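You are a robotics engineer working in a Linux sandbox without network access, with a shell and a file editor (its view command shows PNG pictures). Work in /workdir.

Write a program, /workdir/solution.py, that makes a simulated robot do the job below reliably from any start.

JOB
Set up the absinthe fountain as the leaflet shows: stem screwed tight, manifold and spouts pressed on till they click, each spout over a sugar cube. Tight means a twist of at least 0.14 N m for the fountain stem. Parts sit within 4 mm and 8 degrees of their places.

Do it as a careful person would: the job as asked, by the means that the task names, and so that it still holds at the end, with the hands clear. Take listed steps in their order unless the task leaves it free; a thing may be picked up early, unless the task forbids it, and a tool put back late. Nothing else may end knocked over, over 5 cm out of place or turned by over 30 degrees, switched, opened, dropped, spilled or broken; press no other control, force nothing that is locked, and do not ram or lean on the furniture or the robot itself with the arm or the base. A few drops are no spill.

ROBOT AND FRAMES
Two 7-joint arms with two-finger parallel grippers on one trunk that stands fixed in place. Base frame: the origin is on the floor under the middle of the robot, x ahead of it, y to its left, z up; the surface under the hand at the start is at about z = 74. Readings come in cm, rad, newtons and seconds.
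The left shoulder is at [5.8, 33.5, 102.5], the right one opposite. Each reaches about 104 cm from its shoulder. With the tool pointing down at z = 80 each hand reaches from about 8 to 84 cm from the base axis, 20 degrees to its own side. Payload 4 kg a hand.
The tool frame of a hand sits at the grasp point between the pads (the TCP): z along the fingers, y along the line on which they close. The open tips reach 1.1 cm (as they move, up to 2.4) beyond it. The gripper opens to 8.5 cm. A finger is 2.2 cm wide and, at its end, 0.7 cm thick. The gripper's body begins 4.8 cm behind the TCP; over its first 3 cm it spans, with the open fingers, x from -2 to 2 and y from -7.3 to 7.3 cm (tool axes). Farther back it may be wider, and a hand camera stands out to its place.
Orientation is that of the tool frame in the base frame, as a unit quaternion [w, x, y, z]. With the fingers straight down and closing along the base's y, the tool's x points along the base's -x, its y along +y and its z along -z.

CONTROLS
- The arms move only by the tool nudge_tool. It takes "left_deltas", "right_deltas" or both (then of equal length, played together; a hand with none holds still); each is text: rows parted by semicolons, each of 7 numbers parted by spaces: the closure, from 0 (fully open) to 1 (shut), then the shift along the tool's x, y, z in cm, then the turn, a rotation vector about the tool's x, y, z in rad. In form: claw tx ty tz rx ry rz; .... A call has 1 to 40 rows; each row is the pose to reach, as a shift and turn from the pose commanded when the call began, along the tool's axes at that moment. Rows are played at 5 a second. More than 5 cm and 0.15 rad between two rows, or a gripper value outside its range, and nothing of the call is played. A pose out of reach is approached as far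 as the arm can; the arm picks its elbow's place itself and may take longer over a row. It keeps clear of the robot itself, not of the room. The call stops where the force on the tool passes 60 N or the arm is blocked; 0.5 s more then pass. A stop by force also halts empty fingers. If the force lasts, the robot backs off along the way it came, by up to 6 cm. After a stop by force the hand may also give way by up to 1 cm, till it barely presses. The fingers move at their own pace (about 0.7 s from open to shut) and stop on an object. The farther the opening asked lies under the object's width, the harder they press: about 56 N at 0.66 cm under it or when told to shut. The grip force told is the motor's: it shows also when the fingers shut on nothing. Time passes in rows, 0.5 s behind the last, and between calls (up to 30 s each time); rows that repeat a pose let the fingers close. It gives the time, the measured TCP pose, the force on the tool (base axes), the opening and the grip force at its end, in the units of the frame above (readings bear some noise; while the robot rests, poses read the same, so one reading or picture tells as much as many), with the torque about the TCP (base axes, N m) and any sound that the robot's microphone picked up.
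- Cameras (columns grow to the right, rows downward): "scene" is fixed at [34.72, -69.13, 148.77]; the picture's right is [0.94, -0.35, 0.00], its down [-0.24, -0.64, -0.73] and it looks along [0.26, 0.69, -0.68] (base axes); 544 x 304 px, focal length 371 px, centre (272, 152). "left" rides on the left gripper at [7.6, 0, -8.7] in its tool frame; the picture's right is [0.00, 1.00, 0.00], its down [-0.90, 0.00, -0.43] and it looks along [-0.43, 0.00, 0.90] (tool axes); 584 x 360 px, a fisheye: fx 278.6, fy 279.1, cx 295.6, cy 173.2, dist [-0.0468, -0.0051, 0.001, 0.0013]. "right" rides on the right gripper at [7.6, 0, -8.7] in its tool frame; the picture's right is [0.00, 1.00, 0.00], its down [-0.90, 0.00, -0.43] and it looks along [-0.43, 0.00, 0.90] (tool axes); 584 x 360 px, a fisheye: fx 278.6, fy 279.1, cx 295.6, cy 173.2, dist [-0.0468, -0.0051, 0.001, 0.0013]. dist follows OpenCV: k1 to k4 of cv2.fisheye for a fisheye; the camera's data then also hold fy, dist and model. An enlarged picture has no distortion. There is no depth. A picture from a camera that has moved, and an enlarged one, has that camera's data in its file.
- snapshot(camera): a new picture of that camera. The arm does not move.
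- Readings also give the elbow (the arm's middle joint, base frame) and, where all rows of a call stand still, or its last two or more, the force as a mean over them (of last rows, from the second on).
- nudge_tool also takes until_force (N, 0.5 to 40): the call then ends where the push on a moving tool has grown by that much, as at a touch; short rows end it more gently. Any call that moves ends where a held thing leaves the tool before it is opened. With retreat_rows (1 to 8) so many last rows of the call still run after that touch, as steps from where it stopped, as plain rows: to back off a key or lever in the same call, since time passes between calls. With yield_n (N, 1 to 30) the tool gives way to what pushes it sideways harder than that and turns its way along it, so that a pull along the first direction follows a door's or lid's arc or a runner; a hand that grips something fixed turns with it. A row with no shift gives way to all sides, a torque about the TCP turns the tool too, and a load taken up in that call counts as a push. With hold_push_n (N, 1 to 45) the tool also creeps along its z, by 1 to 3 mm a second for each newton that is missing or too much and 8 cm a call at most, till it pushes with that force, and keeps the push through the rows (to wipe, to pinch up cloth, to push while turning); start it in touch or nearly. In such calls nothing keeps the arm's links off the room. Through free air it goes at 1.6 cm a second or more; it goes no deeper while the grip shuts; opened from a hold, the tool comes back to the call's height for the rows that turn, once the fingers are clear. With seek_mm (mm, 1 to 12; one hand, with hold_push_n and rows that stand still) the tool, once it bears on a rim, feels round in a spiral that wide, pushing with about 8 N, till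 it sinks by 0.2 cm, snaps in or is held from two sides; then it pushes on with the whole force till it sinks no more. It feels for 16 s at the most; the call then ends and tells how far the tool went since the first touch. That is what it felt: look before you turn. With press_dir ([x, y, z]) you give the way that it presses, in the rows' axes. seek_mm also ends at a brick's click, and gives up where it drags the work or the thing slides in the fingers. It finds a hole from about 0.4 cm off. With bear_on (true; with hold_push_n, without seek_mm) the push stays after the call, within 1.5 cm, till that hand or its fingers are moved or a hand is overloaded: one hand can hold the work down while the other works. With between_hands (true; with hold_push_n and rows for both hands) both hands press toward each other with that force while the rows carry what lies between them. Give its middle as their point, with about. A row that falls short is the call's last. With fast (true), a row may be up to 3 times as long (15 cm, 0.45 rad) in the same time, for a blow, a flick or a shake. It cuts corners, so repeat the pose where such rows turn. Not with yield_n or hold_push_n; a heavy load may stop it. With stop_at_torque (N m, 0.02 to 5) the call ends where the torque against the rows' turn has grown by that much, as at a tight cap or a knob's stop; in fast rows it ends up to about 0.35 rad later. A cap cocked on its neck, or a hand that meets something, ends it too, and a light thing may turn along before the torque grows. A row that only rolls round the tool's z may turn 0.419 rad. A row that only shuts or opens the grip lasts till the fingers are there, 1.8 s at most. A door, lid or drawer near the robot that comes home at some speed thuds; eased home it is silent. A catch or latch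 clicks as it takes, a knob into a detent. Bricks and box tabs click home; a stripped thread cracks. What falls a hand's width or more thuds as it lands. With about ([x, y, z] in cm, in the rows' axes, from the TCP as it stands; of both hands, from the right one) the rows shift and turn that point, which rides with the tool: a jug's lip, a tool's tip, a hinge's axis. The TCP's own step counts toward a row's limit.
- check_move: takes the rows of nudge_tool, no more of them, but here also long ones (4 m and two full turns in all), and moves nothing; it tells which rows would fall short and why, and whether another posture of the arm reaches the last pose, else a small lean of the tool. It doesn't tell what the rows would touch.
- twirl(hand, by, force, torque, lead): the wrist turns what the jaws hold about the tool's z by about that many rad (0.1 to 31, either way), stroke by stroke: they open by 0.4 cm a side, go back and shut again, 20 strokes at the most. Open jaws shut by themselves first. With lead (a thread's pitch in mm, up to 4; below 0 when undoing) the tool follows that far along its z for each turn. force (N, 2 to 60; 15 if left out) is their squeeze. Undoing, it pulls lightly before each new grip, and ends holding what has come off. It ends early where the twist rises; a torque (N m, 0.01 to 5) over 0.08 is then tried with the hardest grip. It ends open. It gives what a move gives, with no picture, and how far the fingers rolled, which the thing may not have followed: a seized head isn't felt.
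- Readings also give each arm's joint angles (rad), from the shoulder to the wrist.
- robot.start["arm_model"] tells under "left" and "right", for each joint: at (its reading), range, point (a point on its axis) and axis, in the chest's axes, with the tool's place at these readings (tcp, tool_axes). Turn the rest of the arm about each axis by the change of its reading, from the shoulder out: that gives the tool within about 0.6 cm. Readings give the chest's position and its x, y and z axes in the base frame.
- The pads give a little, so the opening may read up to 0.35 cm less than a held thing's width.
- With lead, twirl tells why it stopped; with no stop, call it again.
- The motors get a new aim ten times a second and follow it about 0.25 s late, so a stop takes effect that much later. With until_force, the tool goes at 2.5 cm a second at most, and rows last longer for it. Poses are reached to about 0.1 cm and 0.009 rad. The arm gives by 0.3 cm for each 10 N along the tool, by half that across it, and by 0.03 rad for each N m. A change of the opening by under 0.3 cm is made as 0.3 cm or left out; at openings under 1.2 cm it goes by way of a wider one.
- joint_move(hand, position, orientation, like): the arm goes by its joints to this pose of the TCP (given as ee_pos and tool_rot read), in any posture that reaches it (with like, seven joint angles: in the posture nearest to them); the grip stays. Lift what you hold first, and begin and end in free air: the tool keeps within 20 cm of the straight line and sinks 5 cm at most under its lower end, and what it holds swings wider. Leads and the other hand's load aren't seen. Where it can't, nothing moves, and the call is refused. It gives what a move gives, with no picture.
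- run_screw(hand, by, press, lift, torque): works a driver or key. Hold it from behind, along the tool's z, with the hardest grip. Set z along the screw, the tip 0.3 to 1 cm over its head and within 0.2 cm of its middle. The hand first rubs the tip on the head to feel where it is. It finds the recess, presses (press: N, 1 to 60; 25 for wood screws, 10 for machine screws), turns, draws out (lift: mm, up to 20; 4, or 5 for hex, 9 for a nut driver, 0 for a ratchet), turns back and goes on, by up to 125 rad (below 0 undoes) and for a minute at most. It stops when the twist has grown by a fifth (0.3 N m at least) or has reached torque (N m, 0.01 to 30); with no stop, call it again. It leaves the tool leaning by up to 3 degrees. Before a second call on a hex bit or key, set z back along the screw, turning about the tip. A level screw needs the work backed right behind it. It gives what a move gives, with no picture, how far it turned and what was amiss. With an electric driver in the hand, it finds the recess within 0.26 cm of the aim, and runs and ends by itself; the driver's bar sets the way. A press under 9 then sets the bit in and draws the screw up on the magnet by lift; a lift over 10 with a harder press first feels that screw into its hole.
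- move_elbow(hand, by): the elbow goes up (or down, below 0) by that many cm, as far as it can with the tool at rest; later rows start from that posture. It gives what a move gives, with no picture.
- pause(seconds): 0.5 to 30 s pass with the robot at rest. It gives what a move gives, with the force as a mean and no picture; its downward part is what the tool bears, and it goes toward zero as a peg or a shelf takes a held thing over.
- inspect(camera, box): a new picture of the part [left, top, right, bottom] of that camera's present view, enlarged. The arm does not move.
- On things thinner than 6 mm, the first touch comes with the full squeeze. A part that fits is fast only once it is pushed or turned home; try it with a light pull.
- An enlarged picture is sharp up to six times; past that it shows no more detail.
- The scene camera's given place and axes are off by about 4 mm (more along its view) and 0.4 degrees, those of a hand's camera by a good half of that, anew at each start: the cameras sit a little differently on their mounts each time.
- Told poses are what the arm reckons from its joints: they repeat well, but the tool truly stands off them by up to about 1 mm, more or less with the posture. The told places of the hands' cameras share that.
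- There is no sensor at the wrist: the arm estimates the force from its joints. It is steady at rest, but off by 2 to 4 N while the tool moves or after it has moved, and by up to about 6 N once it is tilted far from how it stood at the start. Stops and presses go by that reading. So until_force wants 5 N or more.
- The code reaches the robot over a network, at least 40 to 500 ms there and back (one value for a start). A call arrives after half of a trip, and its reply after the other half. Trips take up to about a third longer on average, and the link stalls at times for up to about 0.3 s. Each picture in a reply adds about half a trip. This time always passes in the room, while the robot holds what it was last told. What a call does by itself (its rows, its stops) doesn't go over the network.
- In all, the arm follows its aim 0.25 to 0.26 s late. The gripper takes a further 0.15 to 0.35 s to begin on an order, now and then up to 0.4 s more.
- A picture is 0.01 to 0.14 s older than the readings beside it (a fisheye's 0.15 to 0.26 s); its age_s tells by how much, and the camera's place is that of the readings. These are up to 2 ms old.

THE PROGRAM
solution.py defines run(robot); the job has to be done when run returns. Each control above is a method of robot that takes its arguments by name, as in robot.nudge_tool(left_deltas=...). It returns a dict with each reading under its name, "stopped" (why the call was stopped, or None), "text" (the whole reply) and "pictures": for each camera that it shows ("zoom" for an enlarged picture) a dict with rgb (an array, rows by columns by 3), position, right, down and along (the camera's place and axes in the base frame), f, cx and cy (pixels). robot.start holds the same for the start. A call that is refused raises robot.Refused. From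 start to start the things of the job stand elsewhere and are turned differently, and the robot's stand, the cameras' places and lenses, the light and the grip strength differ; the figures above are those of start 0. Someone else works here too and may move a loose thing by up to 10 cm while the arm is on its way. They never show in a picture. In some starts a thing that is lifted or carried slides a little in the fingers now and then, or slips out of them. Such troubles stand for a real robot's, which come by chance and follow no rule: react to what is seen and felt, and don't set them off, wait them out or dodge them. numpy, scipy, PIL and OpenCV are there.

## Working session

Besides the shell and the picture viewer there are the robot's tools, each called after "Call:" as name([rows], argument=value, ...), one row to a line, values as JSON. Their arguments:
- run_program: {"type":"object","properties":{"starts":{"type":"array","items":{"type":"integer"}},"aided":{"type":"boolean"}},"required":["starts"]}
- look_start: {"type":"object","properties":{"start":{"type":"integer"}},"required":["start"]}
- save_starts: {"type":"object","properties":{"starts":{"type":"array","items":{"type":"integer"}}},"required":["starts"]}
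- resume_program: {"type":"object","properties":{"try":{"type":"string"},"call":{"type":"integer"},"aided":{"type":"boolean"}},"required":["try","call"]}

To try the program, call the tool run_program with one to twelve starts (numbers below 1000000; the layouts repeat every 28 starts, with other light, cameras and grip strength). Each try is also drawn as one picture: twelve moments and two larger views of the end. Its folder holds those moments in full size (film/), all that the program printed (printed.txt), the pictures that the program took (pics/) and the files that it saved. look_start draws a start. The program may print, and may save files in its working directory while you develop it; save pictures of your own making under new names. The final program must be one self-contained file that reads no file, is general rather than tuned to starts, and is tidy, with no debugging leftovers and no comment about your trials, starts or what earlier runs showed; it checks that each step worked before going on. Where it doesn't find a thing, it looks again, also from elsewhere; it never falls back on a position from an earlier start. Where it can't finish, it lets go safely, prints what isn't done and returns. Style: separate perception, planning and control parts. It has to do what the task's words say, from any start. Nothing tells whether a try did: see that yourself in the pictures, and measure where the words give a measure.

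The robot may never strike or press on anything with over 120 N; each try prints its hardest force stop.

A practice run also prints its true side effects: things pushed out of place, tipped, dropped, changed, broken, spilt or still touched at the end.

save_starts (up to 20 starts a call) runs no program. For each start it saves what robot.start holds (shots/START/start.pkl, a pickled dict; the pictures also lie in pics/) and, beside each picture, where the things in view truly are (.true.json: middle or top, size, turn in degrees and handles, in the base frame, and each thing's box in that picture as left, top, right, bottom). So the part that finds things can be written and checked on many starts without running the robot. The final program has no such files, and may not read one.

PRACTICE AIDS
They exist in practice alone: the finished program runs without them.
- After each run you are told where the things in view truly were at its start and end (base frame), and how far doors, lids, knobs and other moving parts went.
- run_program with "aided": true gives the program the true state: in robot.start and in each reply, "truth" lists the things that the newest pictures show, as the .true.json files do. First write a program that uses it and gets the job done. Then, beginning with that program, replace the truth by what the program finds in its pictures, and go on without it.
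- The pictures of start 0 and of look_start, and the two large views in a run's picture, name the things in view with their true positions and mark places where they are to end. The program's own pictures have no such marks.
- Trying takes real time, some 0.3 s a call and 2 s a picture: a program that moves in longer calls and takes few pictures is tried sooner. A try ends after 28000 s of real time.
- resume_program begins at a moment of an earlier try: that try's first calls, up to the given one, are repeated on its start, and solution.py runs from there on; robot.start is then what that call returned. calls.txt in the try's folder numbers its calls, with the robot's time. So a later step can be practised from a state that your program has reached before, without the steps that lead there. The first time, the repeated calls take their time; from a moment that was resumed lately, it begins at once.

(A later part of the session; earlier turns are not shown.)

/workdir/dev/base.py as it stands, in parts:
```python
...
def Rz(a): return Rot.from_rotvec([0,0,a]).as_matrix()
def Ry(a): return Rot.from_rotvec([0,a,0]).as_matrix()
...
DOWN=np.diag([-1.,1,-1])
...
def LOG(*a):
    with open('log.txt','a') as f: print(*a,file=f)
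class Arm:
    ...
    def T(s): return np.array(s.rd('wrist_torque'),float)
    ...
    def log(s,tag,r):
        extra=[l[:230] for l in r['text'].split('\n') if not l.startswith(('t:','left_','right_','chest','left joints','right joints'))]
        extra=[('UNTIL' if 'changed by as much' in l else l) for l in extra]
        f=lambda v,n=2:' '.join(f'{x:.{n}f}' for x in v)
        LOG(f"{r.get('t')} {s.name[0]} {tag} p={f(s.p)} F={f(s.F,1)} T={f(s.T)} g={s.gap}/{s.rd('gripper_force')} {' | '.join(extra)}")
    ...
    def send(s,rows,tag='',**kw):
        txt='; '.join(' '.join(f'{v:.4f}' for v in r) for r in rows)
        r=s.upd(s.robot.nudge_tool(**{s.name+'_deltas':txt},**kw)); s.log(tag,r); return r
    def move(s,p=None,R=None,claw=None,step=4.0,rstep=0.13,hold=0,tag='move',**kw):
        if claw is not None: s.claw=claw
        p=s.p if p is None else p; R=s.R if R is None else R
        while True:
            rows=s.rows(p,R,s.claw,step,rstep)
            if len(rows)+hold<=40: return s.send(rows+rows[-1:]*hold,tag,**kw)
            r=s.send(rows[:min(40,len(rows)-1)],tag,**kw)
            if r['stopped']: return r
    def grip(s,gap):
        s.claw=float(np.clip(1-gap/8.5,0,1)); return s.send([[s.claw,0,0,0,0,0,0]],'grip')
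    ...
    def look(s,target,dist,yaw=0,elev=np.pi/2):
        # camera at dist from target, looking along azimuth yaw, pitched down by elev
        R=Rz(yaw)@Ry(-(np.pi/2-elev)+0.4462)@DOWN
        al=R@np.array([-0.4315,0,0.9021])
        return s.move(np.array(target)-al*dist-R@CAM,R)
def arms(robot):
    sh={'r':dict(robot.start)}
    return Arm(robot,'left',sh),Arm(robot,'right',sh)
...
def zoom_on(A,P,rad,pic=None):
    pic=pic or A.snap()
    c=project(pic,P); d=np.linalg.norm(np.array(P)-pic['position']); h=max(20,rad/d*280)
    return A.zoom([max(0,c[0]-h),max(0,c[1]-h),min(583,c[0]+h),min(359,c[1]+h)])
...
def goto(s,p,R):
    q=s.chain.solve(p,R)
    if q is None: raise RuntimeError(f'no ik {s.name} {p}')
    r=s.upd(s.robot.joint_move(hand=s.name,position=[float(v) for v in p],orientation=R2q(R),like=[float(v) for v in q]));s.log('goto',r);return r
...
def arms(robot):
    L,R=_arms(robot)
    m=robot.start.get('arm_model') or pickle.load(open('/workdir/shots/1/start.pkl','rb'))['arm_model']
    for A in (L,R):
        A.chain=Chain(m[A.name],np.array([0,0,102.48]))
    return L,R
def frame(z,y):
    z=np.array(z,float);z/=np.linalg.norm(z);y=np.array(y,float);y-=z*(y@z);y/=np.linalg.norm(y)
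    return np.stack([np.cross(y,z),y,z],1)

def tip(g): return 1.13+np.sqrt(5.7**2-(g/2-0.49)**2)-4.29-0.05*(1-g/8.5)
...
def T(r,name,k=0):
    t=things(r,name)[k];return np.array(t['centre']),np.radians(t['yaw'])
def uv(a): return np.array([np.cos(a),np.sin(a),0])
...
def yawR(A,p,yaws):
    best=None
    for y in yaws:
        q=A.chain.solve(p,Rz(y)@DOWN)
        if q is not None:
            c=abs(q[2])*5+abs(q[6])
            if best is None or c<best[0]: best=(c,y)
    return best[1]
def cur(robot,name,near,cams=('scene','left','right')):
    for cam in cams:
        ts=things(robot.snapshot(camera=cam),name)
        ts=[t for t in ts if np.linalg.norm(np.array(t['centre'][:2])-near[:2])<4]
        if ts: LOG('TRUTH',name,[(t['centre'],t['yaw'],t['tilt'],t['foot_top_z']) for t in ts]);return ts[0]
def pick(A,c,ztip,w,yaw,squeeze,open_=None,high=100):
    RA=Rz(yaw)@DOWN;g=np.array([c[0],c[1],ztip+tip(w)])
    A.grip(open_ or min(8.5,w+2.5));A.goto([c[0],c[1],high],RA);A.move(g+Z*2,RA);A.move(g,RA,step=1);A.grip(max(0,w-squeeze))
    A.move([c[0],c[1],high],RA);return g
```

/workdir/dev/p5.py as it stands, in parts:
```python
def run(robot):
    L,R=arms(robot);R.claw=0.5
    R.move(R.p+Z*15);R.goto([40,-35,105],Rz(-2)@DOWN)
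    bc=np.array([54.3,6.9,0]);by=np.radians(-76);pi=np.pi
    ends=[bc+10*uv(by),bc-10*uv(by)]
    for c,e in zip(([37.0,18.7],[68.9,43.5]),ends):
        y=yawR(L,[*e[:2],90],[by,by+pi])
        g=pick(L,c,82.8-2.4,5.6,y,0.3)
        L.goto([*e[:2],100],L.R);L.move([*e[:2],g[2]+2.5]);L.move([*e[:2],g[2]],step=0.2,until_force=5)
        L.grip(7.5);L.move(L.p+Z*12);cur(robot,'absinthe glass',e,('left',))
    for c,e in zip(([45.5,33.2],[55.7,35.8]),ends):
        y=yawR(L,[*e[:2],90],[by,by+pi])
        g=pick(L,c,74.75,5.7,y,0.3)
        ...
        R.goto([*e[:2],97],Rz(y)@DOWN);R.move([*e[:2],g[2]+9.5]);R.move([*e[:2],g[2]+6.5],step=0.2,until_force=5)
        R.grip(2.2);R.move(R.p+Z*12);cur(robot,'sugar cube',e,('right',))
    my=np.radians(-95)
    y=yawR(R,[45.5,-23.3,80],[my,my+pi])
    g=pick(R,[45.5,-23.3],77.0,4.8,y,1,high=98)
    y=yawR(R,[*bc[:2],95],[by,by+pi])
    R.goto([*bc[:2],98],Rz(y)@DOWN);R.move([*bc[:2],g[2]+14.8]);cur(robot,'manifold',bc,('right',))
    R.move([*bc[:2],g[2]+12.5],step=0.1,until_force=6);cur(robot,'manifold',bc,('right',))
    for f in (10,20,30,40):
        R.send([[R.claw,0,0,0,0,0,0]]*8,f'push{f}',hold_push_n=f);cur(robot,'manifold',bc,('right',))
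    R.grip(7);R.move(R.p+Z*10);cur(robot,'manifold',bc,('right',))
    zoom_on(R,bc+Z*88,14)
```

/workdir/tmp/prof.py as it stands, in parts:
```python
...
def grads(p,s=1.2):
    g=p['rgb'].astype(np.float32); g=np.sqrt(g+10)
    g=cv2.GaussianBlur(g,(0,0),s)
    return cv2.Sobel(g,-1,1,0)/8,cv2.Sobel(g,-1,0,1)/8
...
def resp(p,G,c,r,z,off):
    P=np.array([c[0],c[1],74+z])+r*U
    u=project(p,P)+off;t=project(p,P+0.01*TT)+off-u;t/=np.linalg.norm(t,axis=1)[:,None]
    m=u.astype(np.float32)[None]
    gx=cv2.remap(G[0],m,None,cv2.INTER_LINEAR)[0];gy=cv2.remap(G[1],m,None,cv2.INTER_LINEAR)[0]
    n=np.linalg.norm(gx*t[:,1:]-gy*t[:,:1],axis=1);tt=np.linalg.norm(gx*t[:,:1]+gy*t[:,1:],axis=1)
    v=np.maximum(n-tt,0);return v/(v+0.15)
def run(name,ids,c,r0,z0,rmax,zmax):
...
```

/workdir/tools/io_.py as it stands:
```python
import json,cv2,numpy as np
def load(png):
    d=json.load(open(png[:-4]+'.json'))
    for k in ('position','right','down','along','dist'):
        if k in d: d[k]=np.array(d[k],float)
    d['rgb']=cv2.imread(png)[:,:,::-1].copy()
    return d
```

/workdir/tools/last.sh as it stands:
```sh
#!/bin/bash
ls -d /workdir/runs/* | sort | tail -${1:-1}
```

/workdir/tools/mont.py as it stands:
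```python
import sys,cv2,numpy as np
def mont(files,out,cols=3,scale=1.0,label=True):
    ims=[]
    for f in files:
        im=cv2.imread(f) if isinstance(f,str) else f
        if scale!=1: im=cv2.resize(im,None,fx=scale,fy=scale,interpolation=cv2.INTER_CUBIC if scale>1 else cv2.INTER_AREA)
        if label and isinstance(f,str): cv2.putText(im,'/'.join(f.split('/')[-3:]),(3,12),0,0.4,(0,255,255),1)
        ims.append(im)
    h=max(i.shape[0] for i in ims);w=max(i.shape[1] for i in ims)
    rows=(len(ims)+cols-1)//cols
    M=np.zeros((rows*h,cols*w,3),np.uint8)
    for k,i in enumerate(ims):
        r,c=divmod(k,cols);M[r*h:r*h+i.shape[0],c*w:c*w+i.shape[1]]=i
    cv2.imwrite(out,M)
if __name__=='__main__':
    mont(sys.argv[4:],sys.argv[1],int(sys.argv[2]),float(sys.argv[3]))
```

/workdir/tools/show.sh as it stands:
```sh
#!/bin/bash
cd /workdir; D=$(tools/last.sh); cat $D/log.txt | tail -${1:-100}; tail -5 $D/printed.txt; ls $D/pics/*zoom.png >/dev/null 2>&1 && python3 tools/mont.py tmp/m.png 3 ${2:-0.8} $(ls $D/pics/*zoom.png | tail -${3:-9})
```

```bash
cd /workdir; cat > tmp/prof2.py <<'E'
exec(open('tmp/prof.py').read().split("run('glass'")[0])
bc=np.array([54.4,7.0]);by=np.radians(-76)
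def fit(i,c,r,z):
    p=load(f'runs/004_start1/pics/{i:03d}_zoom.png');G=grads(p,0.8)
    return p,G
V=[fit(i,0,0,0) for i in (4,9,14)]
for nm,c0,rr,zz in (('ringA',bc+9.7*uv(by)[:2],(2.2,3.3),(0.8,2.0)),('ringB',bc-9.7*uv(by)[:2],(2.2,3.3),(0.8,2.0)),('dome',bc,(2.0,3.3),(0.8,2.0))):
    res=[]
    for dx in np.arange(-.7,.71,.05):
      for dy in np.arange(-.7,.71,.05):
        for r in np.arange(*rr,0.06):
            res.append((resp(*V[0],c0+[dx,dy],r,1.5,np.zeros(2)).mean(),dx,dy,r))
    res.sort(reverse=True);s,dx,dy,r=res[0];c=c0+[dx,dy]
    print(nm,s,c,'dist',(c-bc)@uv(by)[:2],r,[round(resp(*V[0],c,r,1.5,np.zeros(2)).mean(),2) for r in np.arange(*rr,0.06)])
E
python3 tmp/prof2.py; grep -n -A3 "391.4" runs/010_start1/log.txt | cut -c1-200
```

```text
ringA 0.7933360793673735 [56.697 -2.562] dist 9.833448264161415 2.7400000000000007 [np.float64(0.39), np.float64(0.44), np.float64(0.47), np.float64(0.44), np.float64(0.36), np.float64(0.27), np.float64(0.42), np.float64(0.7), np.float64(0.79), np.float64(0.79), np.float64(0.72), np.float64(0.52), np.float64(0.53), np.float64(0.59), np.float64(0.72), np.float64(0.74), np.float64(0.7), np.float64(0.6), np.float64(0.36)]
ringB 0.9065969311284328 [51.953 16.312] dist -9.627162616932369 2.7400000000000007 [np.float64(0.34), np.float64(0.36), np.float64(0.35), np.float64(0.32), np.float64(0.3), np.float64(0.41), np.float64(0.63), np.float64(0.82), np.float64(0.89), np.float64(0.91), np.float64(0.87), np.float64(0.56), np.float64(0.49), np.float64(0.82), np.float64(0.9), np.float64(0.9), np.float64(0.88), np.float64(0.77), np.float64(0.46)]
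dome 0.8502492953945552 [54.4  6.9] dist 0.0970295726275993 2.8400000000000007 [np.float64(0.66), np.float64(0.57), np.float64(0.5), np.float64(0.48), np.float64(0.41), np.float64(0.34), np.float64(0.37), np.float64(0.44), np.float64(0.44), np.float64(0.45), np.float64(0.53), np.float64(0.69), np.float64(0.79), np.float64(0.83), np.float64(0.85), np.float64(0.81), np.float64(0.67), np.float64(0.46), np.float64(0.28), np.float64(0.21), np.float64(0.21), np.float64(0.26)]
85:391.4 r move p=54.35 6.91 92.22 F=-0.5 -0.8 1.7 T=0.00 -0.13 0.23 g=4.8/47.8 UNTIL
86-TRUTH manifold [([54.3, 6.9, 89.5], -76.0, 0, [87.0, 92.0])]
87-394.4 r push10 p=54.38 6.92 92.21 F=-1.5 -2.0 8.4 T=-0.09 -0.02 0.22 g=4.8/48.0 
88-TRUTH manifold [([54.4, 7.0, 89.5], -76.0, 0, [87.0, 92.0])]
```

View /workdir/runs/010_start1/film.png

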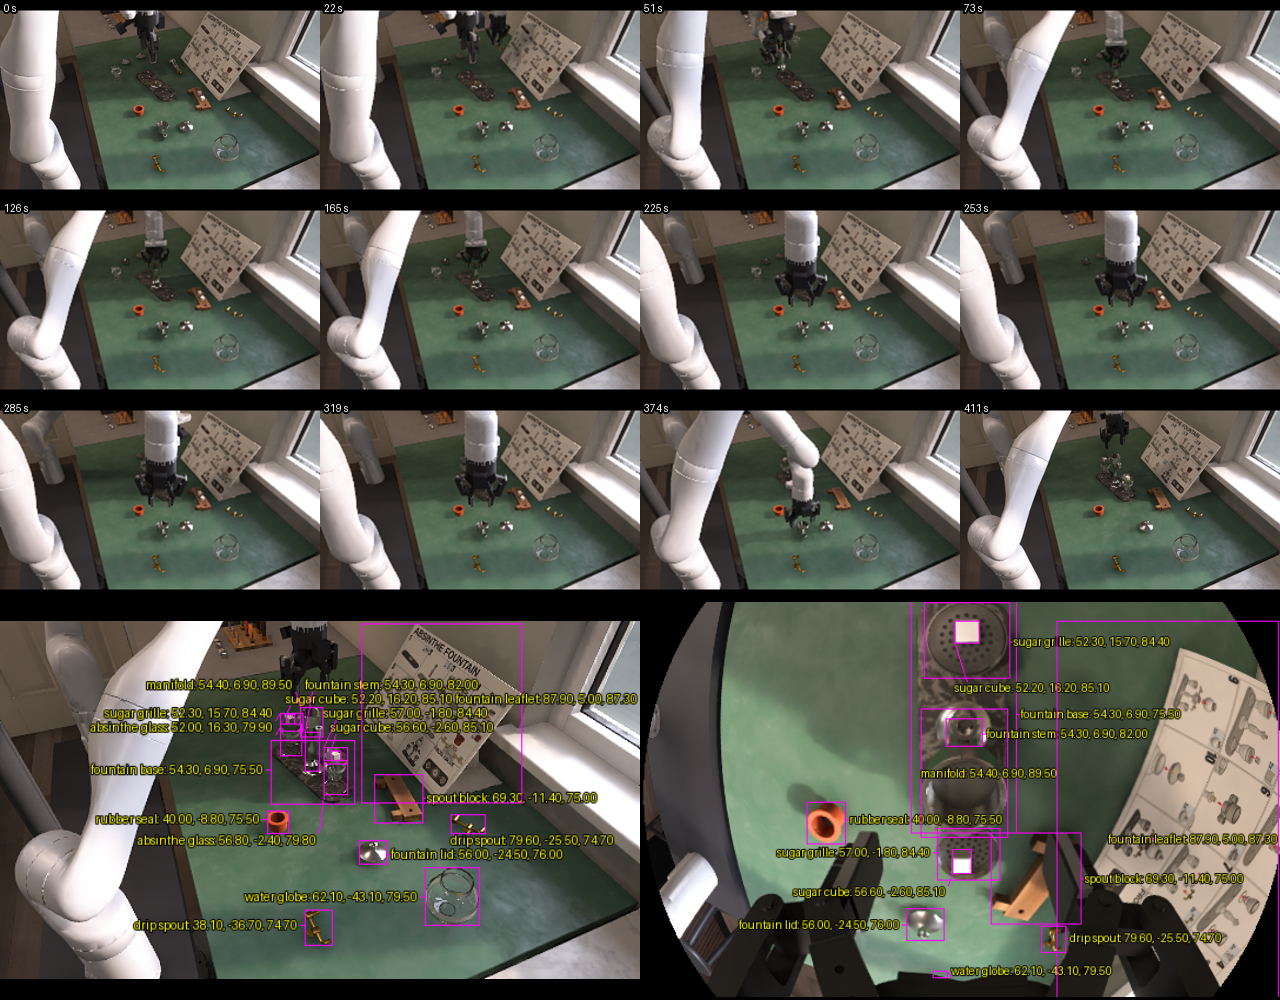

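```bash
cd /workdir
python3 - <<'E'
s=open('/workdir/dev/base.py').read()
s=s.replace("extra=[l[:230] for l","extra=[l for l")
s=s.replace("""extra=[('UNTIL' if 'changed by as much' in l else l) for l in extra]""","""extra=[l.replace("the force on the tool changed by as much as was asked; the commanded pose now lies on the row's line, as far along as the tool got","UNTIL")[:300] for l in extra]
        extra+=[f'{k}={v}' for k,v in r.items() if not k.startswith(('left','right','chest','truth','text','pic','stopped')) and k!='t']""")
open('/workdir/dev/base.py','w').write(s)
s=open('/workdir/dev/p5.py').read()
s=s.replace("bc+10*uv(by),bc-10*uv(by)","bc+9.6*uv(by),bc-9.6*uv(by)").replace("for f in (10,20,30,40):","for f in (15,30):")
open('/workdir/dev/p5.py','w').write(s)
E
cat dev/base.py dev/p5.py > solution.py
```

```text
(no output)
```

Call:
resume_program(try="008_start1", call=38, aided=true)

```text
start 1: the program ran to its end; ended at 407 s after 95 calls; force stops 0; side effects: none; picture: runs/011_start1/film.png
truly, at the start (base frame, cm): fountain base middle [54.4, 7.0, 75.5], turned -76.0 degrees; absinthe glass middle [68.9, 43.5, 78.4], turned -64.0 degrees; sugar grille middle [55.7, 35.8, 74.8], turned 144.0 degrees; sugar cube middle [70.8, -9.7, 76.8], turned -106.0 degrees; absinthe glass middle [37.0, 18.7, 78.4], turned -70.0 degrees; sugar grille middle [45.5, 33.2, 74.8], turned 100.0 degrees; sugar cube middle [70.2, -13.4, 76.8], turned -92.0 degrees; drip spout middle [38.1, -36.7, 74.7], turned -89.0 degrees; drip spout middle [79.6, -25.5, 74.7], turned -63.0 degrees; rubber seal middle [40.0, -8.8, 75.5], turned 74.0 degrees; water globe middle [62.1, -43.1, 79.5], turned 165.0 degrees; fountain lid middle [56.0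, -24.5, 76.0], turned 48.0 degrees; fountain stem middle [70.6, 16.4, 75.6], turned -92.0 degrees; manifold middle [45.5, -23.3, 76.5], turned -95.0 degrees; spout block middle [69.3, -11.4, 75.0], turned -99.0 degrees
truly, at the end (base frame, cm): fountain base middle [54.3, 6.9, 75.5], turned -76.0 degrees; absinthe glass middle [51.9, 16.3, 79.6], turned -64.0 degrees; sugar grille middle [52.0, 16.3, 84.1], turned 144.0 degrees; sugar cube middle [56.8, -2.8, 85.1], turned -75.0 degrees; absinthe glass middle [56.8, -2.8, 79.9], turned -68.0 degrees; sugar grille middle [57.1, -3.3, 84.4], turned 86.0 degrees; sugar cube middle [52.0, 16.2, 84.8], turned -76.0 degrees; drip spout middle [38.1, -36.7, 74.7], turned -89.0 degrees; drip spout middle [79.6, -25.5, 74.7], turned -63.0 degrees; rubber seal middle [40.0, -8.8, 75.5], turned 74.0 degrees; water globe middle [62.1, -43.1, 79.5], turned 165.0 degrees; fountain lid middle [56.0, -24.5, 76.0], turned 48.0 degrees; fountain stem middle [54.3, 6.9, 82.0], turned 81.0 degrees; manifold middle [54.4, 6.9, 89.5], turned -81.0 degrees; spout block middle [69.3, -11.4, 75.0], turned -99.0 degrees; fountain leaflet middle [87.9, 5.0, 87.3], turned -90.0 degrees
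```

```bash
cd /workdir; tools/show.sh 200 1 | grep -E "UNTIL|TRUTH|push|Error|reach|ound|lick" | cut -c1-260; tail -2 $(tools/last.sh)/calls.txt
```

```text
243.8 l move p=56.68 -2.48 84.05 F=1.4 0.8 -0.5 T=-0.29 0.25 0.25 g=5.58/18.6 stopped in row 8 (left hand): UNTIL
TRUTH absinthe glass [([56.8, -2.8, 79.9], -68.0, 7, [75.1, 84.6])]
266.6 l move p=51.96 16.24 83.61 F=1.9 -0.4 0.0 T=-0.08 0.37 0.18 g=5.5/19.2 stopped in row 9 (left hand): UNTIL
TRUTH absinthe glass [([51.9, 16.3, 79.6], -64.0, 0, [75.2, 84.0])]
288.7 l move p=56.62 -2.43 87.29 F=0.9 0.3 1.2 T=-0.08 0.28 0.08 g=5.54/48.3 stopped in row 5 (left hand): UNTIL
TRUTH sugar grille [([56.8, -3.0, 84.9], 87.0, 27, [82.3, 87.5])]
314.6 l move p=52.01 16.19 86.13 F=0.0 0.5 0.4 T=0.04 0.01 0.00 g=5.62/18.1 stopped in row 12 (left hand): UNTIL
TRUTH sugar grille [([52.0, 16.3, 84.1], 144.0, 0, [83.3, 85.0])]
342.7 r move p=56.64 -2.44 87.36 F=-0.9 -0.5 1.3 T=-0.09 -0.08 0.18 g=1.6/18.1 stopped in row 8 (right hand): UNTIL
TRUTH sugar cube [([56.8, -2.8, 85.1], -75.0, 7, [84.2, 86.0])]
364.6 r move p=52.00 16.24 86.78 F=-0.9 1.6 2.0 T=-0.55 -0.29 0.08 g=1.6/18.2 stopped in row 12 (right hand): UNTIL
TRUTH sugar cube [([52.0, 16.2, 84.8], -76.0, 0, [84.0, 85.6])]
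TRUTH manifold [([54.4, 6.9, 91.1], -80.0, 0, [88.6, 93.6])]
394.6 r move p=54.36 6.88 92.34 F=0.2 -0.1 2.0 T=0.11 0.08 0.34 g=4.8/46.5 stopped in row 24 (right hand): UNTIL
TRUTH manifold [([54.4, 6.9, 89.5], -80.0, 0, [87.0, 92.0])]
397.6 r push15 p=54.33 6.98 92.32 F=-0.7 -2.2 13.5 T=0.00 0.30 0.34 g=4.8/47.0 
TRUTH manifold [([54.4, 7.0, 89.4], -80.0, 0, [86.9, 92.0])]
400.7 r push30 p=54.38 7.02 91.87 F=-6.3 -2.7 26.0 T=-0.25 -0.05 0.26 g=4.76/47.0 
TRUTH manifold [([54.4, 7.0, 89.4], -81.0, 0, [86.9, 91.9])]
TRUTH manifold [([54.4, 6.9, 89.5], -81.0, 0, [87.0, 92.0])]
132 405.6 s snapshot
133 406.2 s inspect
```

```bash
cd /workdir; cat > dev/p5.py <<'E'
def run(robot):
    L,R=arms(robot);R.claw=0.2
    bc=np.array([54.35,6.92,0])
    RR=R.R
    def pull():
        R.grip(7);R.move([*bc[:2],95],RR);R.move([*bc[:2],92.3],RR,step=1);R.grip(4.5);R.move([*bc[:2],92.8],RR,step=0.1,tag='pull');cur(robot,'manifold',bc,('right',))
        R.move([*bc[:2],92.3],RR,step=0.1,tag='back');R.grip(7);R.move([*bc[:2],98],RR)
    pull()
    R.grip(0);R.move([*bc[:2],92.5],RR);R.move([*bc[:2],90.5],RR,step=0.2,until_force=6)
    for f in (10,20,30,40,45):
        r=R.send([[R.claw,0,0,0,0,0,0]]*10,f'push{f}',hold_push_n=f);cur(robot,'manifold',bc,('right',))
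    LOG(r['text'])
    R.move([*bc[:2],98],RR)
    pull()
    R.move([40,-20,105]);R.look(bc+Z*87,22,0.2,0.25);zoom_on(R,bc+Z*88,5)
E
cat dev/base.py dev/p5.py > solution.py
```

```text
(no output)
```

Call:
resume_program(try="011_start1", call=133, aided=true)

```text
start 1: the program ran to its end; ended at 461 s after 36 calls; force stops 0; side effects: none; picture: runs/012_start1/film.png
truly, at the start (base frame, cm): fountain base middle [54.4, 7.0, 75.5], turned -76.0 degrees; absinthe glass middle [68.9, 43.5, 78.4], turned -64.0 degrees; sugar grille middle [55.7, 35.8, 74.8], turned 144.0 degrees; sugar cube middle [70.8, -9.7, 76.8], turned -106.0 degrees; absinthe glass middle [37.0, 18.7, 78.4], turned -70.0 degrees; sugar grille middle [45.5, 33.2, 74.8], turned 100.0 degrees; sugar cube middle [70.2, -13.4, 76.8], turned -92.0 degrees; drip spout middle [38.1, -36.7, 74.7], turned -89.0 degrees; drip spout middle [79.6, -25.5, 74.7], turned -63.0 degrees; rubber seal middle [40.0, -8.8, 75.5], turned 74.0 degrees; water globe middle [62.1, -43.1, 79.5], turned 165.0 degrees; fountain lid middle [56.0, -24.5, 76.0], turned 48.0 degrees; fountain stem middle [70.6, 16.4, 75.6], turned -92.0 degrees; manifold middle [45.5, -23.3, 76.5], turned -95.0 degrees; spout block middle [69.3, -11.4, 75.0], turned -99.0 degrees
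truly, at the end (base frame, cm): fountain base middle [54.4, 6.9, 75.5], turned -76.0 degrees; absinthe glass middle [52.0, 16.4, 79.6], turned -64.0 degrees; sugar grille middle [52.1, 16.4, 84.1], turned 147.0 degrees; sugar cube middle [56.8, -2.5, 85.2], turned -75.0 degrees; absinthe glass middle [56.9, -2.7, 79.9], turned -68.0 degrees; sugar grille middle [57.1, -3.2, 84.4], turned 106.0 degrees; sugar cube middle [52.1, 16.3, 84.8], turned -76.0 degrees; drip spout middle [38.1, -36.7, 74.7], turned -89.0 degrees; drip spout middle [79.6, -25.5, 74.7], turned -63.0 degrees; rubber seal middle [40.0, -8.8, 75.5], turned 74.0 degrees; water globe middle [62.1, -43.1, 79.5], turned 165.0 degrees; fountain lid middle [56.0, -24.5, 76.0], turned 48.0 degrees; fountain stem middle [54.4, 6.9, 82.0], turned 81.0 degrees; manifold middle [54.4, 6.9, 89.3], turned -76.0 degrees; spout block middle [69.3, -11.4, 75.0], turned -99.0 degrees; fountain leaflet middle [87.9, 5.0, 87.3], turned -90.0 degrees
```

```bash
cd /workdir; tools/show.sh 200 1 | grep -vE "^(left|right|chest)" | cut -c1-260; tail -2 $(tools/last.sh)/calls.txt
```

```text
402.5 r grip p=54.37 6.91 99.89 F=0.2 -0.2 1.1 T=0.12 -0.25 0.05 g=6.98/0.1 
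403.9 r move p=54.36 6.92 95.05 F=-1.2 -0.6 0.5 T=0.11 -0.30 0.11 g=7.06/0.2 
405.4 r move p=54.35 6.92 92.26 F=0.7 0.1 1.0 T=-0.11 -0.08 0.32 g=6.98/0.1 
407.4 r grip p=54.35 6.92 92.26 F=0.6 0.2 1.3 T=-0.14 -0.12 0.33 g=4.8/20.5 
409.6 r pull p=54.34 6.91 92.78 F=1.1 -0.3 -1.1 T=0.06 0.02 0.07 g=4.8/19.4 
TRUTH manifold [([54.3, 6.9, 90.0], -76.0, 0, [87.5, 92.5])]
412.1 r back p=54.35 6.91 92.31 F=-1.4 -1.6 0.2 T=0.13 -0.39 0.11 g=4.8/19.7 
413.7 r grip p=54.36 6.91 92.33 F=-1.5 -1.5 1.9 T=0.13 -0.40 0.11 g=7.06/0.1 
415.0 r move p=54.34 6.95 97.99 F=0.0 1.3 1.0 T=-0.12 -0.06 0.07 g=7.06/0.0 
416.9 r grip p=54.35 6.96 98.00 F=0.0 1.2 0.8 T=-0.09 -0.13 0.12 g=0.0/40.9 
418.2 r move p=54.31 6.86 92.49 F=-1.2 -0.5 0.9 T=-0.13 -0.43 0.17 g=0.0/40.8 
420.2 r move p=54.35 6.88 92.03 F=0.0 -2.1 2.6 T=0.02 -0.18 0.26 g=0.0/40.2 stopped in row 5 (right hand): UNTIL
423.1 r push10 p=54.36 6.90 92.02 F=-1.9 -3.8 10.1 T=-0.04 -0.13 0.26 g=0.0/40.7 
TRUTH manifold [([54.4, 6.9, 89.5], -76.0, 0, [86.9, 92.0])]
426.5 r push20 p=54.36 6.90 92.01 F=-4.2 -5.9 20.5 T=-0.15 -0.02 0.26 g=0.0/41.5 
TRUTH manifold [([54.4, 7.0, 89.4], -76.0, 0, [86.9, 91.9])]
429.9 r push30 p=54.37 6.91 92.00 F=-6.6 -8.3 30.8 T=-0.23 0.06 0.25 g=0.0/41.1 
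TRUTH manifold [([54.4, 7.0, 89.4], -76.0, 0, [86.9, 91.9])]
433.4 r push40 p=54.38 6.91 91.98 F=-8.5 -11.1 40.5 T=-0.28 0.10 0.26 g=0.0/40.4 
TRUTH manifold [([54.4, 7.0, 89.4], -76.0, 0, [86.9, 91.9])]
436.8 r push45 p=54.40 6.93 91.92 F=-10.4 -10.0 44.2 T=-0.66 0.15 0.30 g=0.0/41.2 heard: snap | heard=snap
TRUTH manifold [([54.5, 7.0, 89.4], -76.0, 0, [86.8, 91.9])]
t: 436.8
heard: snap
438.8 r move p=54.41 6.87 94.67 F=-1.7 0.9 0.6 T=-0.09 -0.35 0.10 g=0.0/41.3 
440.7 r grip p=54.37 6.92 94.71 F=0.0 -1.3 0.1 T=0.28 -0.24 0.17 g=7.1/0.1 
441.8 r move p=54.38 6.90 95.02 F=0.4 0.2 0.4 T=0.02 -0.02 0.10 g=7.1/0.0 
443.4 r move p=54.35 6.98 92.25 F=0.3 -0.5 1.7 T=-0.06 0.13 0.26 g=7.1/0.2 
445.7 r grip p=54.35 6.96 92.30 F=-0.6 -0.5 0.0 T=-0.01 -0.13 0.21 g=4.8/19.8 
447.8 r pull p=54.30 6.95 92.33 F=0.3 0.6 -11.9 T=-0.01 -0.12 0.28 g=4.8/19.4 
TRUTH manifold [([54.3, 6.9, 89.3], -76.0, 0, [86.8, 91.9])]
449.5 r back p=54.39 6.95 92.33 F=-1.1 0.4 -10.2 T=-0.03 -0.05 0.21 g=4.8/19.8 
452.1 r grip p=54.39 6.95 92.33 F=-0.1 0.5 1.0 T=-0.15 -0.05 0.14 g=7.06/0.1 
453.4 r move p=54.34 6.89 98.37 F=0.5 -0.6 0.3 T=0.08 -0.06 0.18 g=7.06/0.0 
456.1 r move p=39.93 -19.96 105.15 F=0.3 0.1 -0.2 T=0.02 0.01 0.22 g=7.06/0.3 
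459.9 r move p=44.77 4.98 92.58 F=1.0 -1.4 -0.5 T=0.06 -0.10 0.43 g=7.06/0.0 
168 460.3 s snapshot
169 460.8 s inspect
```

View /workdir/tmp/m.png

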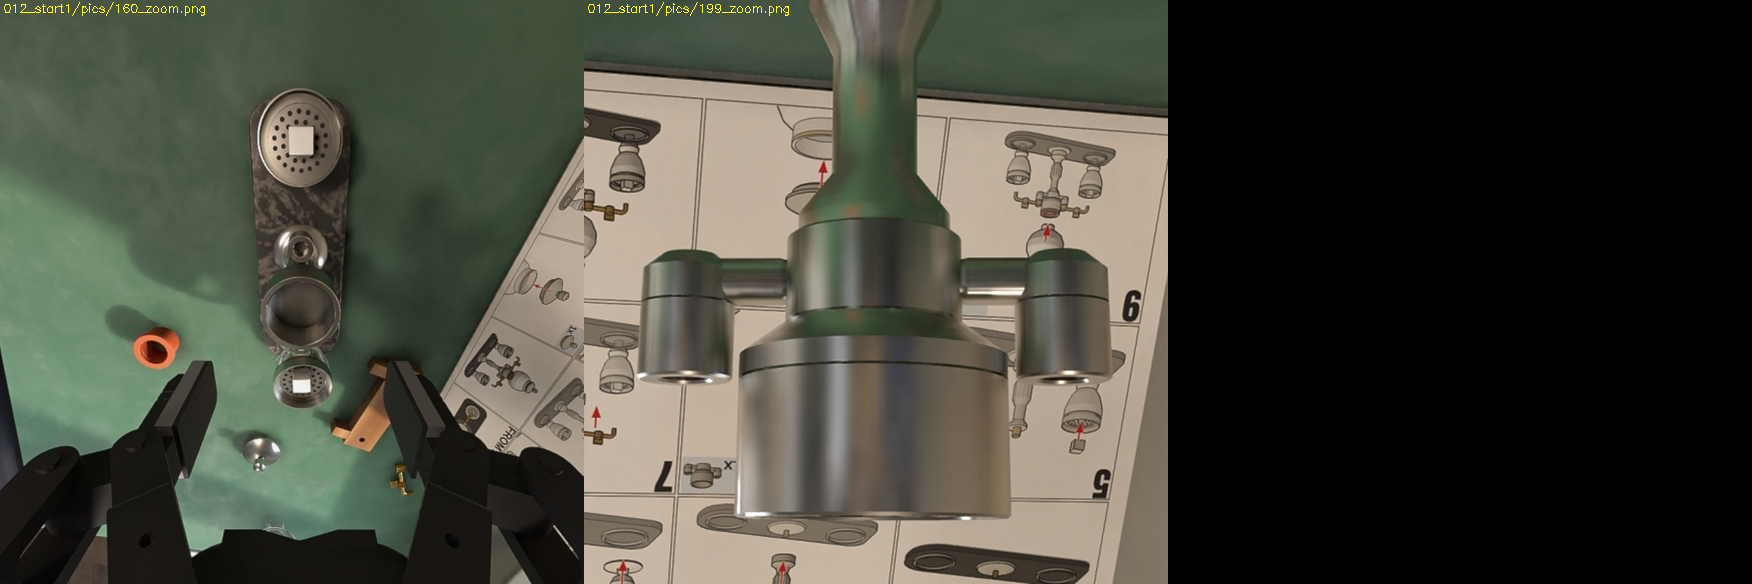

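```bash
cd /workdir
cat >> dev/base.py <<'E'
def press(A,fmax=52):
    for i in range(25):
        F=A.R.T@(A.F-A.F0)
        if -F[2]>fmax: return False
        dz=min(0.3,(fmax+2+F[2])*0.03)
        row=[A.claw,F[0]*0.015,F[1]*0.015,dz,0,0,0]
        r=A.send([row]*4,'press')
        if r.get('heard'): return True
def hand_spout(robot,A,B,c,yaw,H,pitch=0):
    xs=uv(yaw);zs=np.cross(xs,Z)
    o=np.array([c[0],c[1],74.75])-3.125*xs-0.475*zs
    g=o+3.72*xs+1.18*zs;g[2]=74.15+tip(2.6)
    RA=frame(-Z,-zs)@Ry(pitch)
    A.grip(4.5);A.goto(g+Z*12,RA);A.move(g+Z*2,RA);A.move(g,RA,step=1);A.grip(0)
    Rs=RA.T@np.stack([xs,Z,zs],1);os_=RA.T@(o-A.p)
    A.move(g+Z*15,RA);cur(robot,'drip spout',g,(A.name,))
    Rw=np.stack([[-1,0,0],[0,-1,0],[0,0,1.]],1)
    RA=Rw@Rs.T;pA=H-RA@os_
    RB=frame(-Z,[0,-1,0])
    pb=H+Rw@[0.4,0,0.1+tip(1.4)]
    B.grip(3.2);B.goto(pb+Z*10,RB);A.goto(pA,RA)
    cur(robot,'drip spout',H+Rw@[3.1,0,0],(B.name,));LOG('expected',H+Rw@[3.125,0,0.475]);zoom_on(B,H+Rw@[3,0,0],6)
    B.move(pb,RB,step=2);B.grip(0);zoom_on(B,H+Rw@[3,0,0],6)
    A.grip(4.5);A.move(pA-RA[:,2]*10,RA)
    cur(robot,'drip spout',H+Rw@[3.1,0,0],(B.name,));zoom_on(B,H+Rw@[3,0,0],6);zoom_on(A,H+Rw@[3,0,0],6)
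    A.move(pA-RA[:,2]*18+Z*4,RA);A.goto([40,-35,105],Rz(-2)@DOWN)
    return RB.T@Rw,RB.T@(H-pb)
E
cat > dev/p5.py <<'E'
def run(robot):
    L,R=arms(robot);R.claw=0.2
    bc=np.array([54.35,6.92,0]);by=np.radians(-76)
    R.move(R.p+Z*12);R.goto([40,-35,105],Rz(-2)@DOWN)
    for c,yaw,pitch,d in (([38.1,-36.7],-89,0,by),([79.6,-25.5],-63,0.25,by+np.pi)):
        Rs,os_=hand_spout(robot,R,L,c,np.radians(yaw),np.array([40,-5,100.]),pitch)
        Rw=Rz(d);o=bc+3.4*uv(d)+Z*(86.85+2.2)
        RB=Rw@Rs.T;p=o-RB@os_
        L.goto(p+Z*8,RB);L.move(p+Z*2.2,RB);zoom_on(L,o,6);cur(robot,'drip spout',o+3*uv(d),('left',));LOG('want',o+Rw@[3.125,0,0.475])
        L.F0=L.F
        L.move(p-Z*.5,RB,step=0.1,until_force=6);LOG('home',p);cur(robot,'drip spout',o+3*uv(d),('left',))
        ok=press(L,28);cur(robot,'drip spout',o+3*uv(d),('left',))
        L.grip(3);L.move(p+Z*5,RB);cur(robot,'drip spout',o+3*uv(d),('left',))
        if not ok:
            L.grip(0);L.move(p+Z*1.8,RB);L.F0=L.F;L.move(p,RB,step=0.1,until_force=6);press(L)
            L.move(p+Z*6,RB);cur(robot,'drip spout',o+3*uv(d),('left',))
        L.move(p+Z*14,RB);L.grip(8);zoom_on(L,o,12)
        L.goto([45,40,105],Rz(1.5)@DOWN)
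E
cat dev/base.py dev/p5.py > solution.py
```

```text
(no output)
```

Call:
resume_program(try="012_start1", call=169, aided=true)

```text
start 1: the program crashed; ended at 556 s after 48 calls; force stops 0; side effects: none; picture: runs/013_start1/film.png
truly, at the start (base frame, cm): fountain base middle [54.4, 7.0, 75.5], turned -76.0 degrees; absinthe glass middle [68.9, 43.5, 78.4], turned -64.0 degrees; sugar grille middle [55.7, 35.8, 74.8], turned 144.0 degrees; sugar cube middle [70.8, -9.7, 76.8], turned -106.0 degrees; absinthe glass middle [37.0, 18.7, 78.4], turned -70.0 degrees; sugar grille middle [45.5, 33.2, 74.8], turned 100.0 degrees; sugar cube middle [70.2, -13.4, 76.8], turned -92.0 degrees; drip spout middle [38.1, -36.7, 74.7], turned -89.0 degrees; drip spout middle [79.6, -25.5, 74.7], turned -63.0 degrees; rubber seal middle [40.0, -8.8, 75.5], turned 74.0 degrees; water globe middle [62.1, -43.1, 79.5], turned 165.0 degrees; fountain lid middle [56.0, -24.5, 76.0], turned 48.0 degrees; fountain stem middle [70.6, 16.4, 75.6], turned -92.0 degrees; manifold middle [45.5, -23.3, 76.5], turned -95.0 degrees; spout block middle [69.3, -11.4, 75.0], turned -99.0 degrees
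truly, at the end (base frame, cm): fountain base middle [54.4, 6.9, 75.5], turned -76.0 degrees; absinthe glass middle [52.0, 16.4, 79.6], turned -64.0 degrees; sugar grille middle [52.1, 16.4, 84.1], turned 147.0 degrees; sugar cube middle [56.8, -2.5, 85.2], turned -75.0 degrees; absinthe glass middle [56.9, -2.7, 79.9], turned -68.0 degrees; sugar grille middle [57.1, -3.2, 84.4], turned 106.0 degrees; sugar cube middle [52.1, 16.3, 84.8], turned -76.0 degrees; drip spout middle [56.0, 0.7, 90.0], turned -74.0 degrees; drip spout middle [79.6, -25.5, 74.7], turned -63.0 degrees; rubber seal middle [40.0, -8.8, 75.5], turned 74.0 degrees; water globe middle [62.1, -43.1, 79.5], turned 165.0 degrees; fountain lid middle [56.0, -24.5, 76.0], turned 48.0 degrees; manifold middle [54.4, 6.9, 89.3], turned -76.0 degrees
Traceback (most recent call last):
  File "solution.py", line 188, in run
    Rs,os_=hand_spout(robot,R,L,c,np.radians(yaw),np.array([40,-5,100.]),pitch)
           ~~~~~~~~~~^^^^^^^^^^^^^^^^^^^^^^^^^^^^^^^^^^^^^^^^^^^^^^^^^^^^^^^^^^
  File "solution.py", line 169, in hand_spout
    A.grip(4.5);A.goto(g+Z*12,RA);A.move(g+Z*2,RA);A.move(g,RA,step=1);A.grip(0)
                ~~~~~~^^^^^^^^^^^
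  File "solution.py", line 110, in goto
    if q is None: raise RuntimeError(f'no ik {s.name} {p}')
                  ^^^^^^^^^^^^^^^^^^^^^^^^^^^^^^^^^^^^^^^^^
RuntimeError: no ik right [ 79.242 -26.35   88.597]
```

```bash
cd /workdir; tools/show.sh 200 0.7 12 | grep -vE "goto|move p.*[0-9] $" | cut -c1-200; tail -2 $(tools/last.sh)/calls.txt
```

```text
469.4 r grip p=40.00 -34.99 105.01 F=0.6 -0.1 1.6 T=-0.02 0.12 0.12 g=4.56/0.0 
477.2 r grip p=37.46 -37.30 76.69 F=-0.2 0.6 1.9 T=-0.21 -0.07 0.04 g=2.54/51.2 
TRUTH drip spout [([38.0, -36.8, 89.7], -88.0, 90, [88.9, 90.5])]
481.2 l grip p=45.01 39.98 105.01 F=1.9 1.1 -1.6 T=-0.22 0.25 -0.15 g=3.2/0.2 
TRUTH drip spout [([36.8, -4.8, 100.4], -178.0, 0, [98.4, 102.3])]
expected [ 36.875  -5.    100.475]
501.6 l grip p=39.63 -4.79 102.59 F=1.4 3.6 -1.4 T=-0.03 0.13 0.02 g=1.36/50.7 
504.2 r grip p=36.32 -6.94 101.14 F=0.4 -1.2 0.3 T=-0.03 0.03 0.28 g=4.49/0.1 
TRUTH drip spout [([36.8, -5.1, 100.3], -178.0, 1, [98.3, 102.3])]
TRUTH drip spout [([56.0, 0.5, 91.6], -75.0, 1, [89.6, 93.5])]
want [55.929  0.589 89.525]
527.2 l move p=55.27 3.28 92.42 F=2.6 0.1 1.1 T=0.02 0.57 0.15 g=1.36/51.0 stopped in row 20 (left hand): UNTIL
home [55.269  3.233 91.644]
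TRUTH drip spout [([56.0, 0.6, 90.1], -75.0, 0, [88.2, 92.1])]
529.4 l press p=55.29 3.28 92.40 F=2.1 0.3 4.5 T=0.06 0.68 0.13 g=1.36/51.2 
531.1 l press p=55.30 3.27 92.38 F=1.0 2.1 9.1 T=0.11 0.70 0.14 g=1.36/50.6 
532.8 l press p=55.28 3.32 92.29 F=0.1 2.0 11.6 T=0.02 0.43 0.23 g=1.36/50.7 heard: snap | heard=snap
TRUTH drip spout [([56.0, 0.6, 90.0], -74.0, 0, [88.0, 92.0])]
535.2 l grip p=55.28 3.33 92.29 F=1.9 -0.2 -0.7 T=0.02 0.29 0.23 g=3.0/0.1 
TRUTH drip spout [([56.0, 0.7, 90.0], -74.0, 0, [88.1, 92.0])]
540.4 l grip p=55.28 3.27 105.65 F=2.0 0.9 -1.4 T=-0.14 0.34 -0.03 g=8.07/0.0 
555.8 r grip p=40.01 -34.97 105.01 F=-0.7 -0.6 1.2 T=-0.11 -0.17 0.07 g=4.49/0.0 
                ~~~~~~^^^^^^^^^^^
    if q is None: raise RuntimeError(f'no ik {s.name} {p}')
                  ^^^^^^^^^^^^^^^^^^^^^^^^^^^^^^^^^^^^^^^^^
RuntimeError: no ik right [ 79.242 -26.35   88.597]
216 554.6 s joint_move
217 555.8 s nudge_tool
```

View /workdir/tmp/m.png

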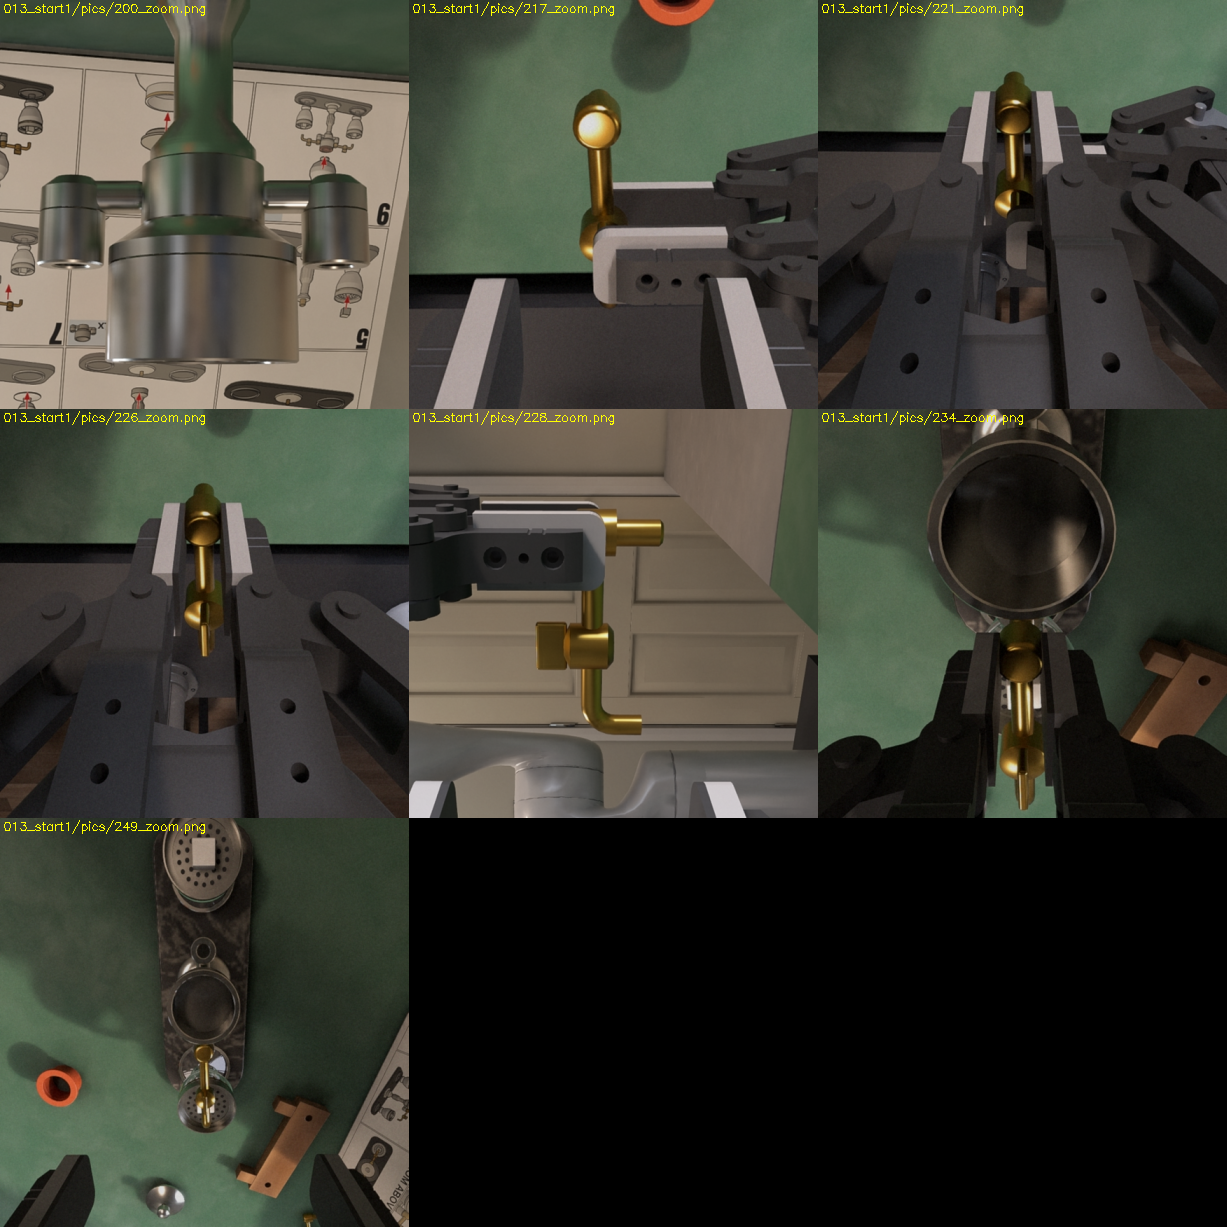

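```bash
cd /workdir
cat > dev/p5.py <<'E'
def run(robot):
    L,R=arms(robot);R.claw=0.2;pi=np.pi
    bc=np.array([54.35,6.92,0]);by=np.radians(-76)
    for c,yaw,pitch,d in (([79.6,-25.5],-63,-0.25,by+np.pi),):
        Rs,os_=hand_spout(robot,R,L,c,np.radians(yaw),np.array([40,-5,100.]),pitch)
        Rw=Rz(d);o=bc+3.4*uv(d)+Z*(86.85+2.7)
        RB=Rw@Rs.T;p=o-RB@os_
        L.goto(p+Z*8,RB);L.move(p+Z*2.2,RB);cur(robot,'drip spout',o+3*uv(d),('left',));LOG('want',o+Rw@[3.125,0,0.475])
        L.F0=L.F
        L.move(p-Z*.5,RB,step=0.1,until_force=6);LOG('home',p);cur(robot,'drip spout',o+3*uv(d),('left',))
        L.grip(3);L.move(p+Z*5,RB);cur(robot,'drip spout',o+3*uv(d),('left',))
        L.grip(0);L.move(p+Z*1.8,RB);L.F0=L.F;L.move(p,RB,step=0.1,until_force=6);press(L)
        L.move(p+Z*6,RB);cur(robot,'drip spout',o+3*uv(d),('left',))
        L.move(p+Z*14,RB);L.grip(8)
        L.goto([45,40,105],Rz(1.5)@DOWN)
    RR=Rz(yawR(R,[*bc[:2],95],[by,by+pi]))@DOWN
    g=pick(R,[40,-8.8],76.55,4.8,-2,0.3,high=101);cur(robot,'rubber seal',g,('right',));zoom_on(R,R.p-Z*2,4)
    R.goto([*bc[:2],101],RR);R.move([*bc[:2],g[2]+18.3],RR);R.move([*bc[:2],g[2]+15],RR,step=0.1,until_force=6);cur(robot,'rubber seal',bc,('right',))
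    R.grip(6.5);R.move(R.p+Z*5,RR);cur(robot,'rubber seal',bc,('right',))
    R.grip(3.2);R.move([*bc[:2],95.5],RR);R.F0=R.F;R.move([*bc[:2],93],RR,step=0.1,until_force=6);press(R,30);R.move(R.p+Z*8,RR);cur(robot,'rubber seal',bc,('right',))
    g=pick(R,[62.1,-43.1],83.75,5.6,-2,0.3,high=108);cur(robot,'water globe',g,('right',));zoom_on(R,R.p-Z*5,7)
    R.goto([*bc[:2],108],RR);R.move([*bc[:2],g[2]+19],RR);R.move([*bc[:2],g[2]+15],RR,step=0.1,until_force=6);cur(robot,'water globe',bc,('right',))
    R.F0=R.F;press(R,12);cur(robot,'water globe',bc,('right',))
    R.grip(7.5);R.move(R.p+Z*5,RR);cur(robot,'water globe',bc,('right',))
    g=pick(R,[56,-24.5],76.3,1.8,-2,0.5,high=112)
    R.goto([*bc[:2],112],RR);R.move([*bc[:2],g[2]+28.5],RR);R.move([*bc[:2],g[2]+25.5],RR,step=0.1,until_force=6);cur(robot,'fountain lid',bc,('right',))
    R.grip(4);R.move(R.p+Z*5,RR);cur(robot,'fountain lid',bc,('right',))
    R.move([35,-20,112]);R.grip(8.5);R.look(bc+Z*92,26,0.2,0.2);zoom_on(R,bc+Z*91,14);zoom_on(R,bc+Z*92,5)
E
cat dev/base.py dev/p5.py > solution.py
```

```text
(no output)
```

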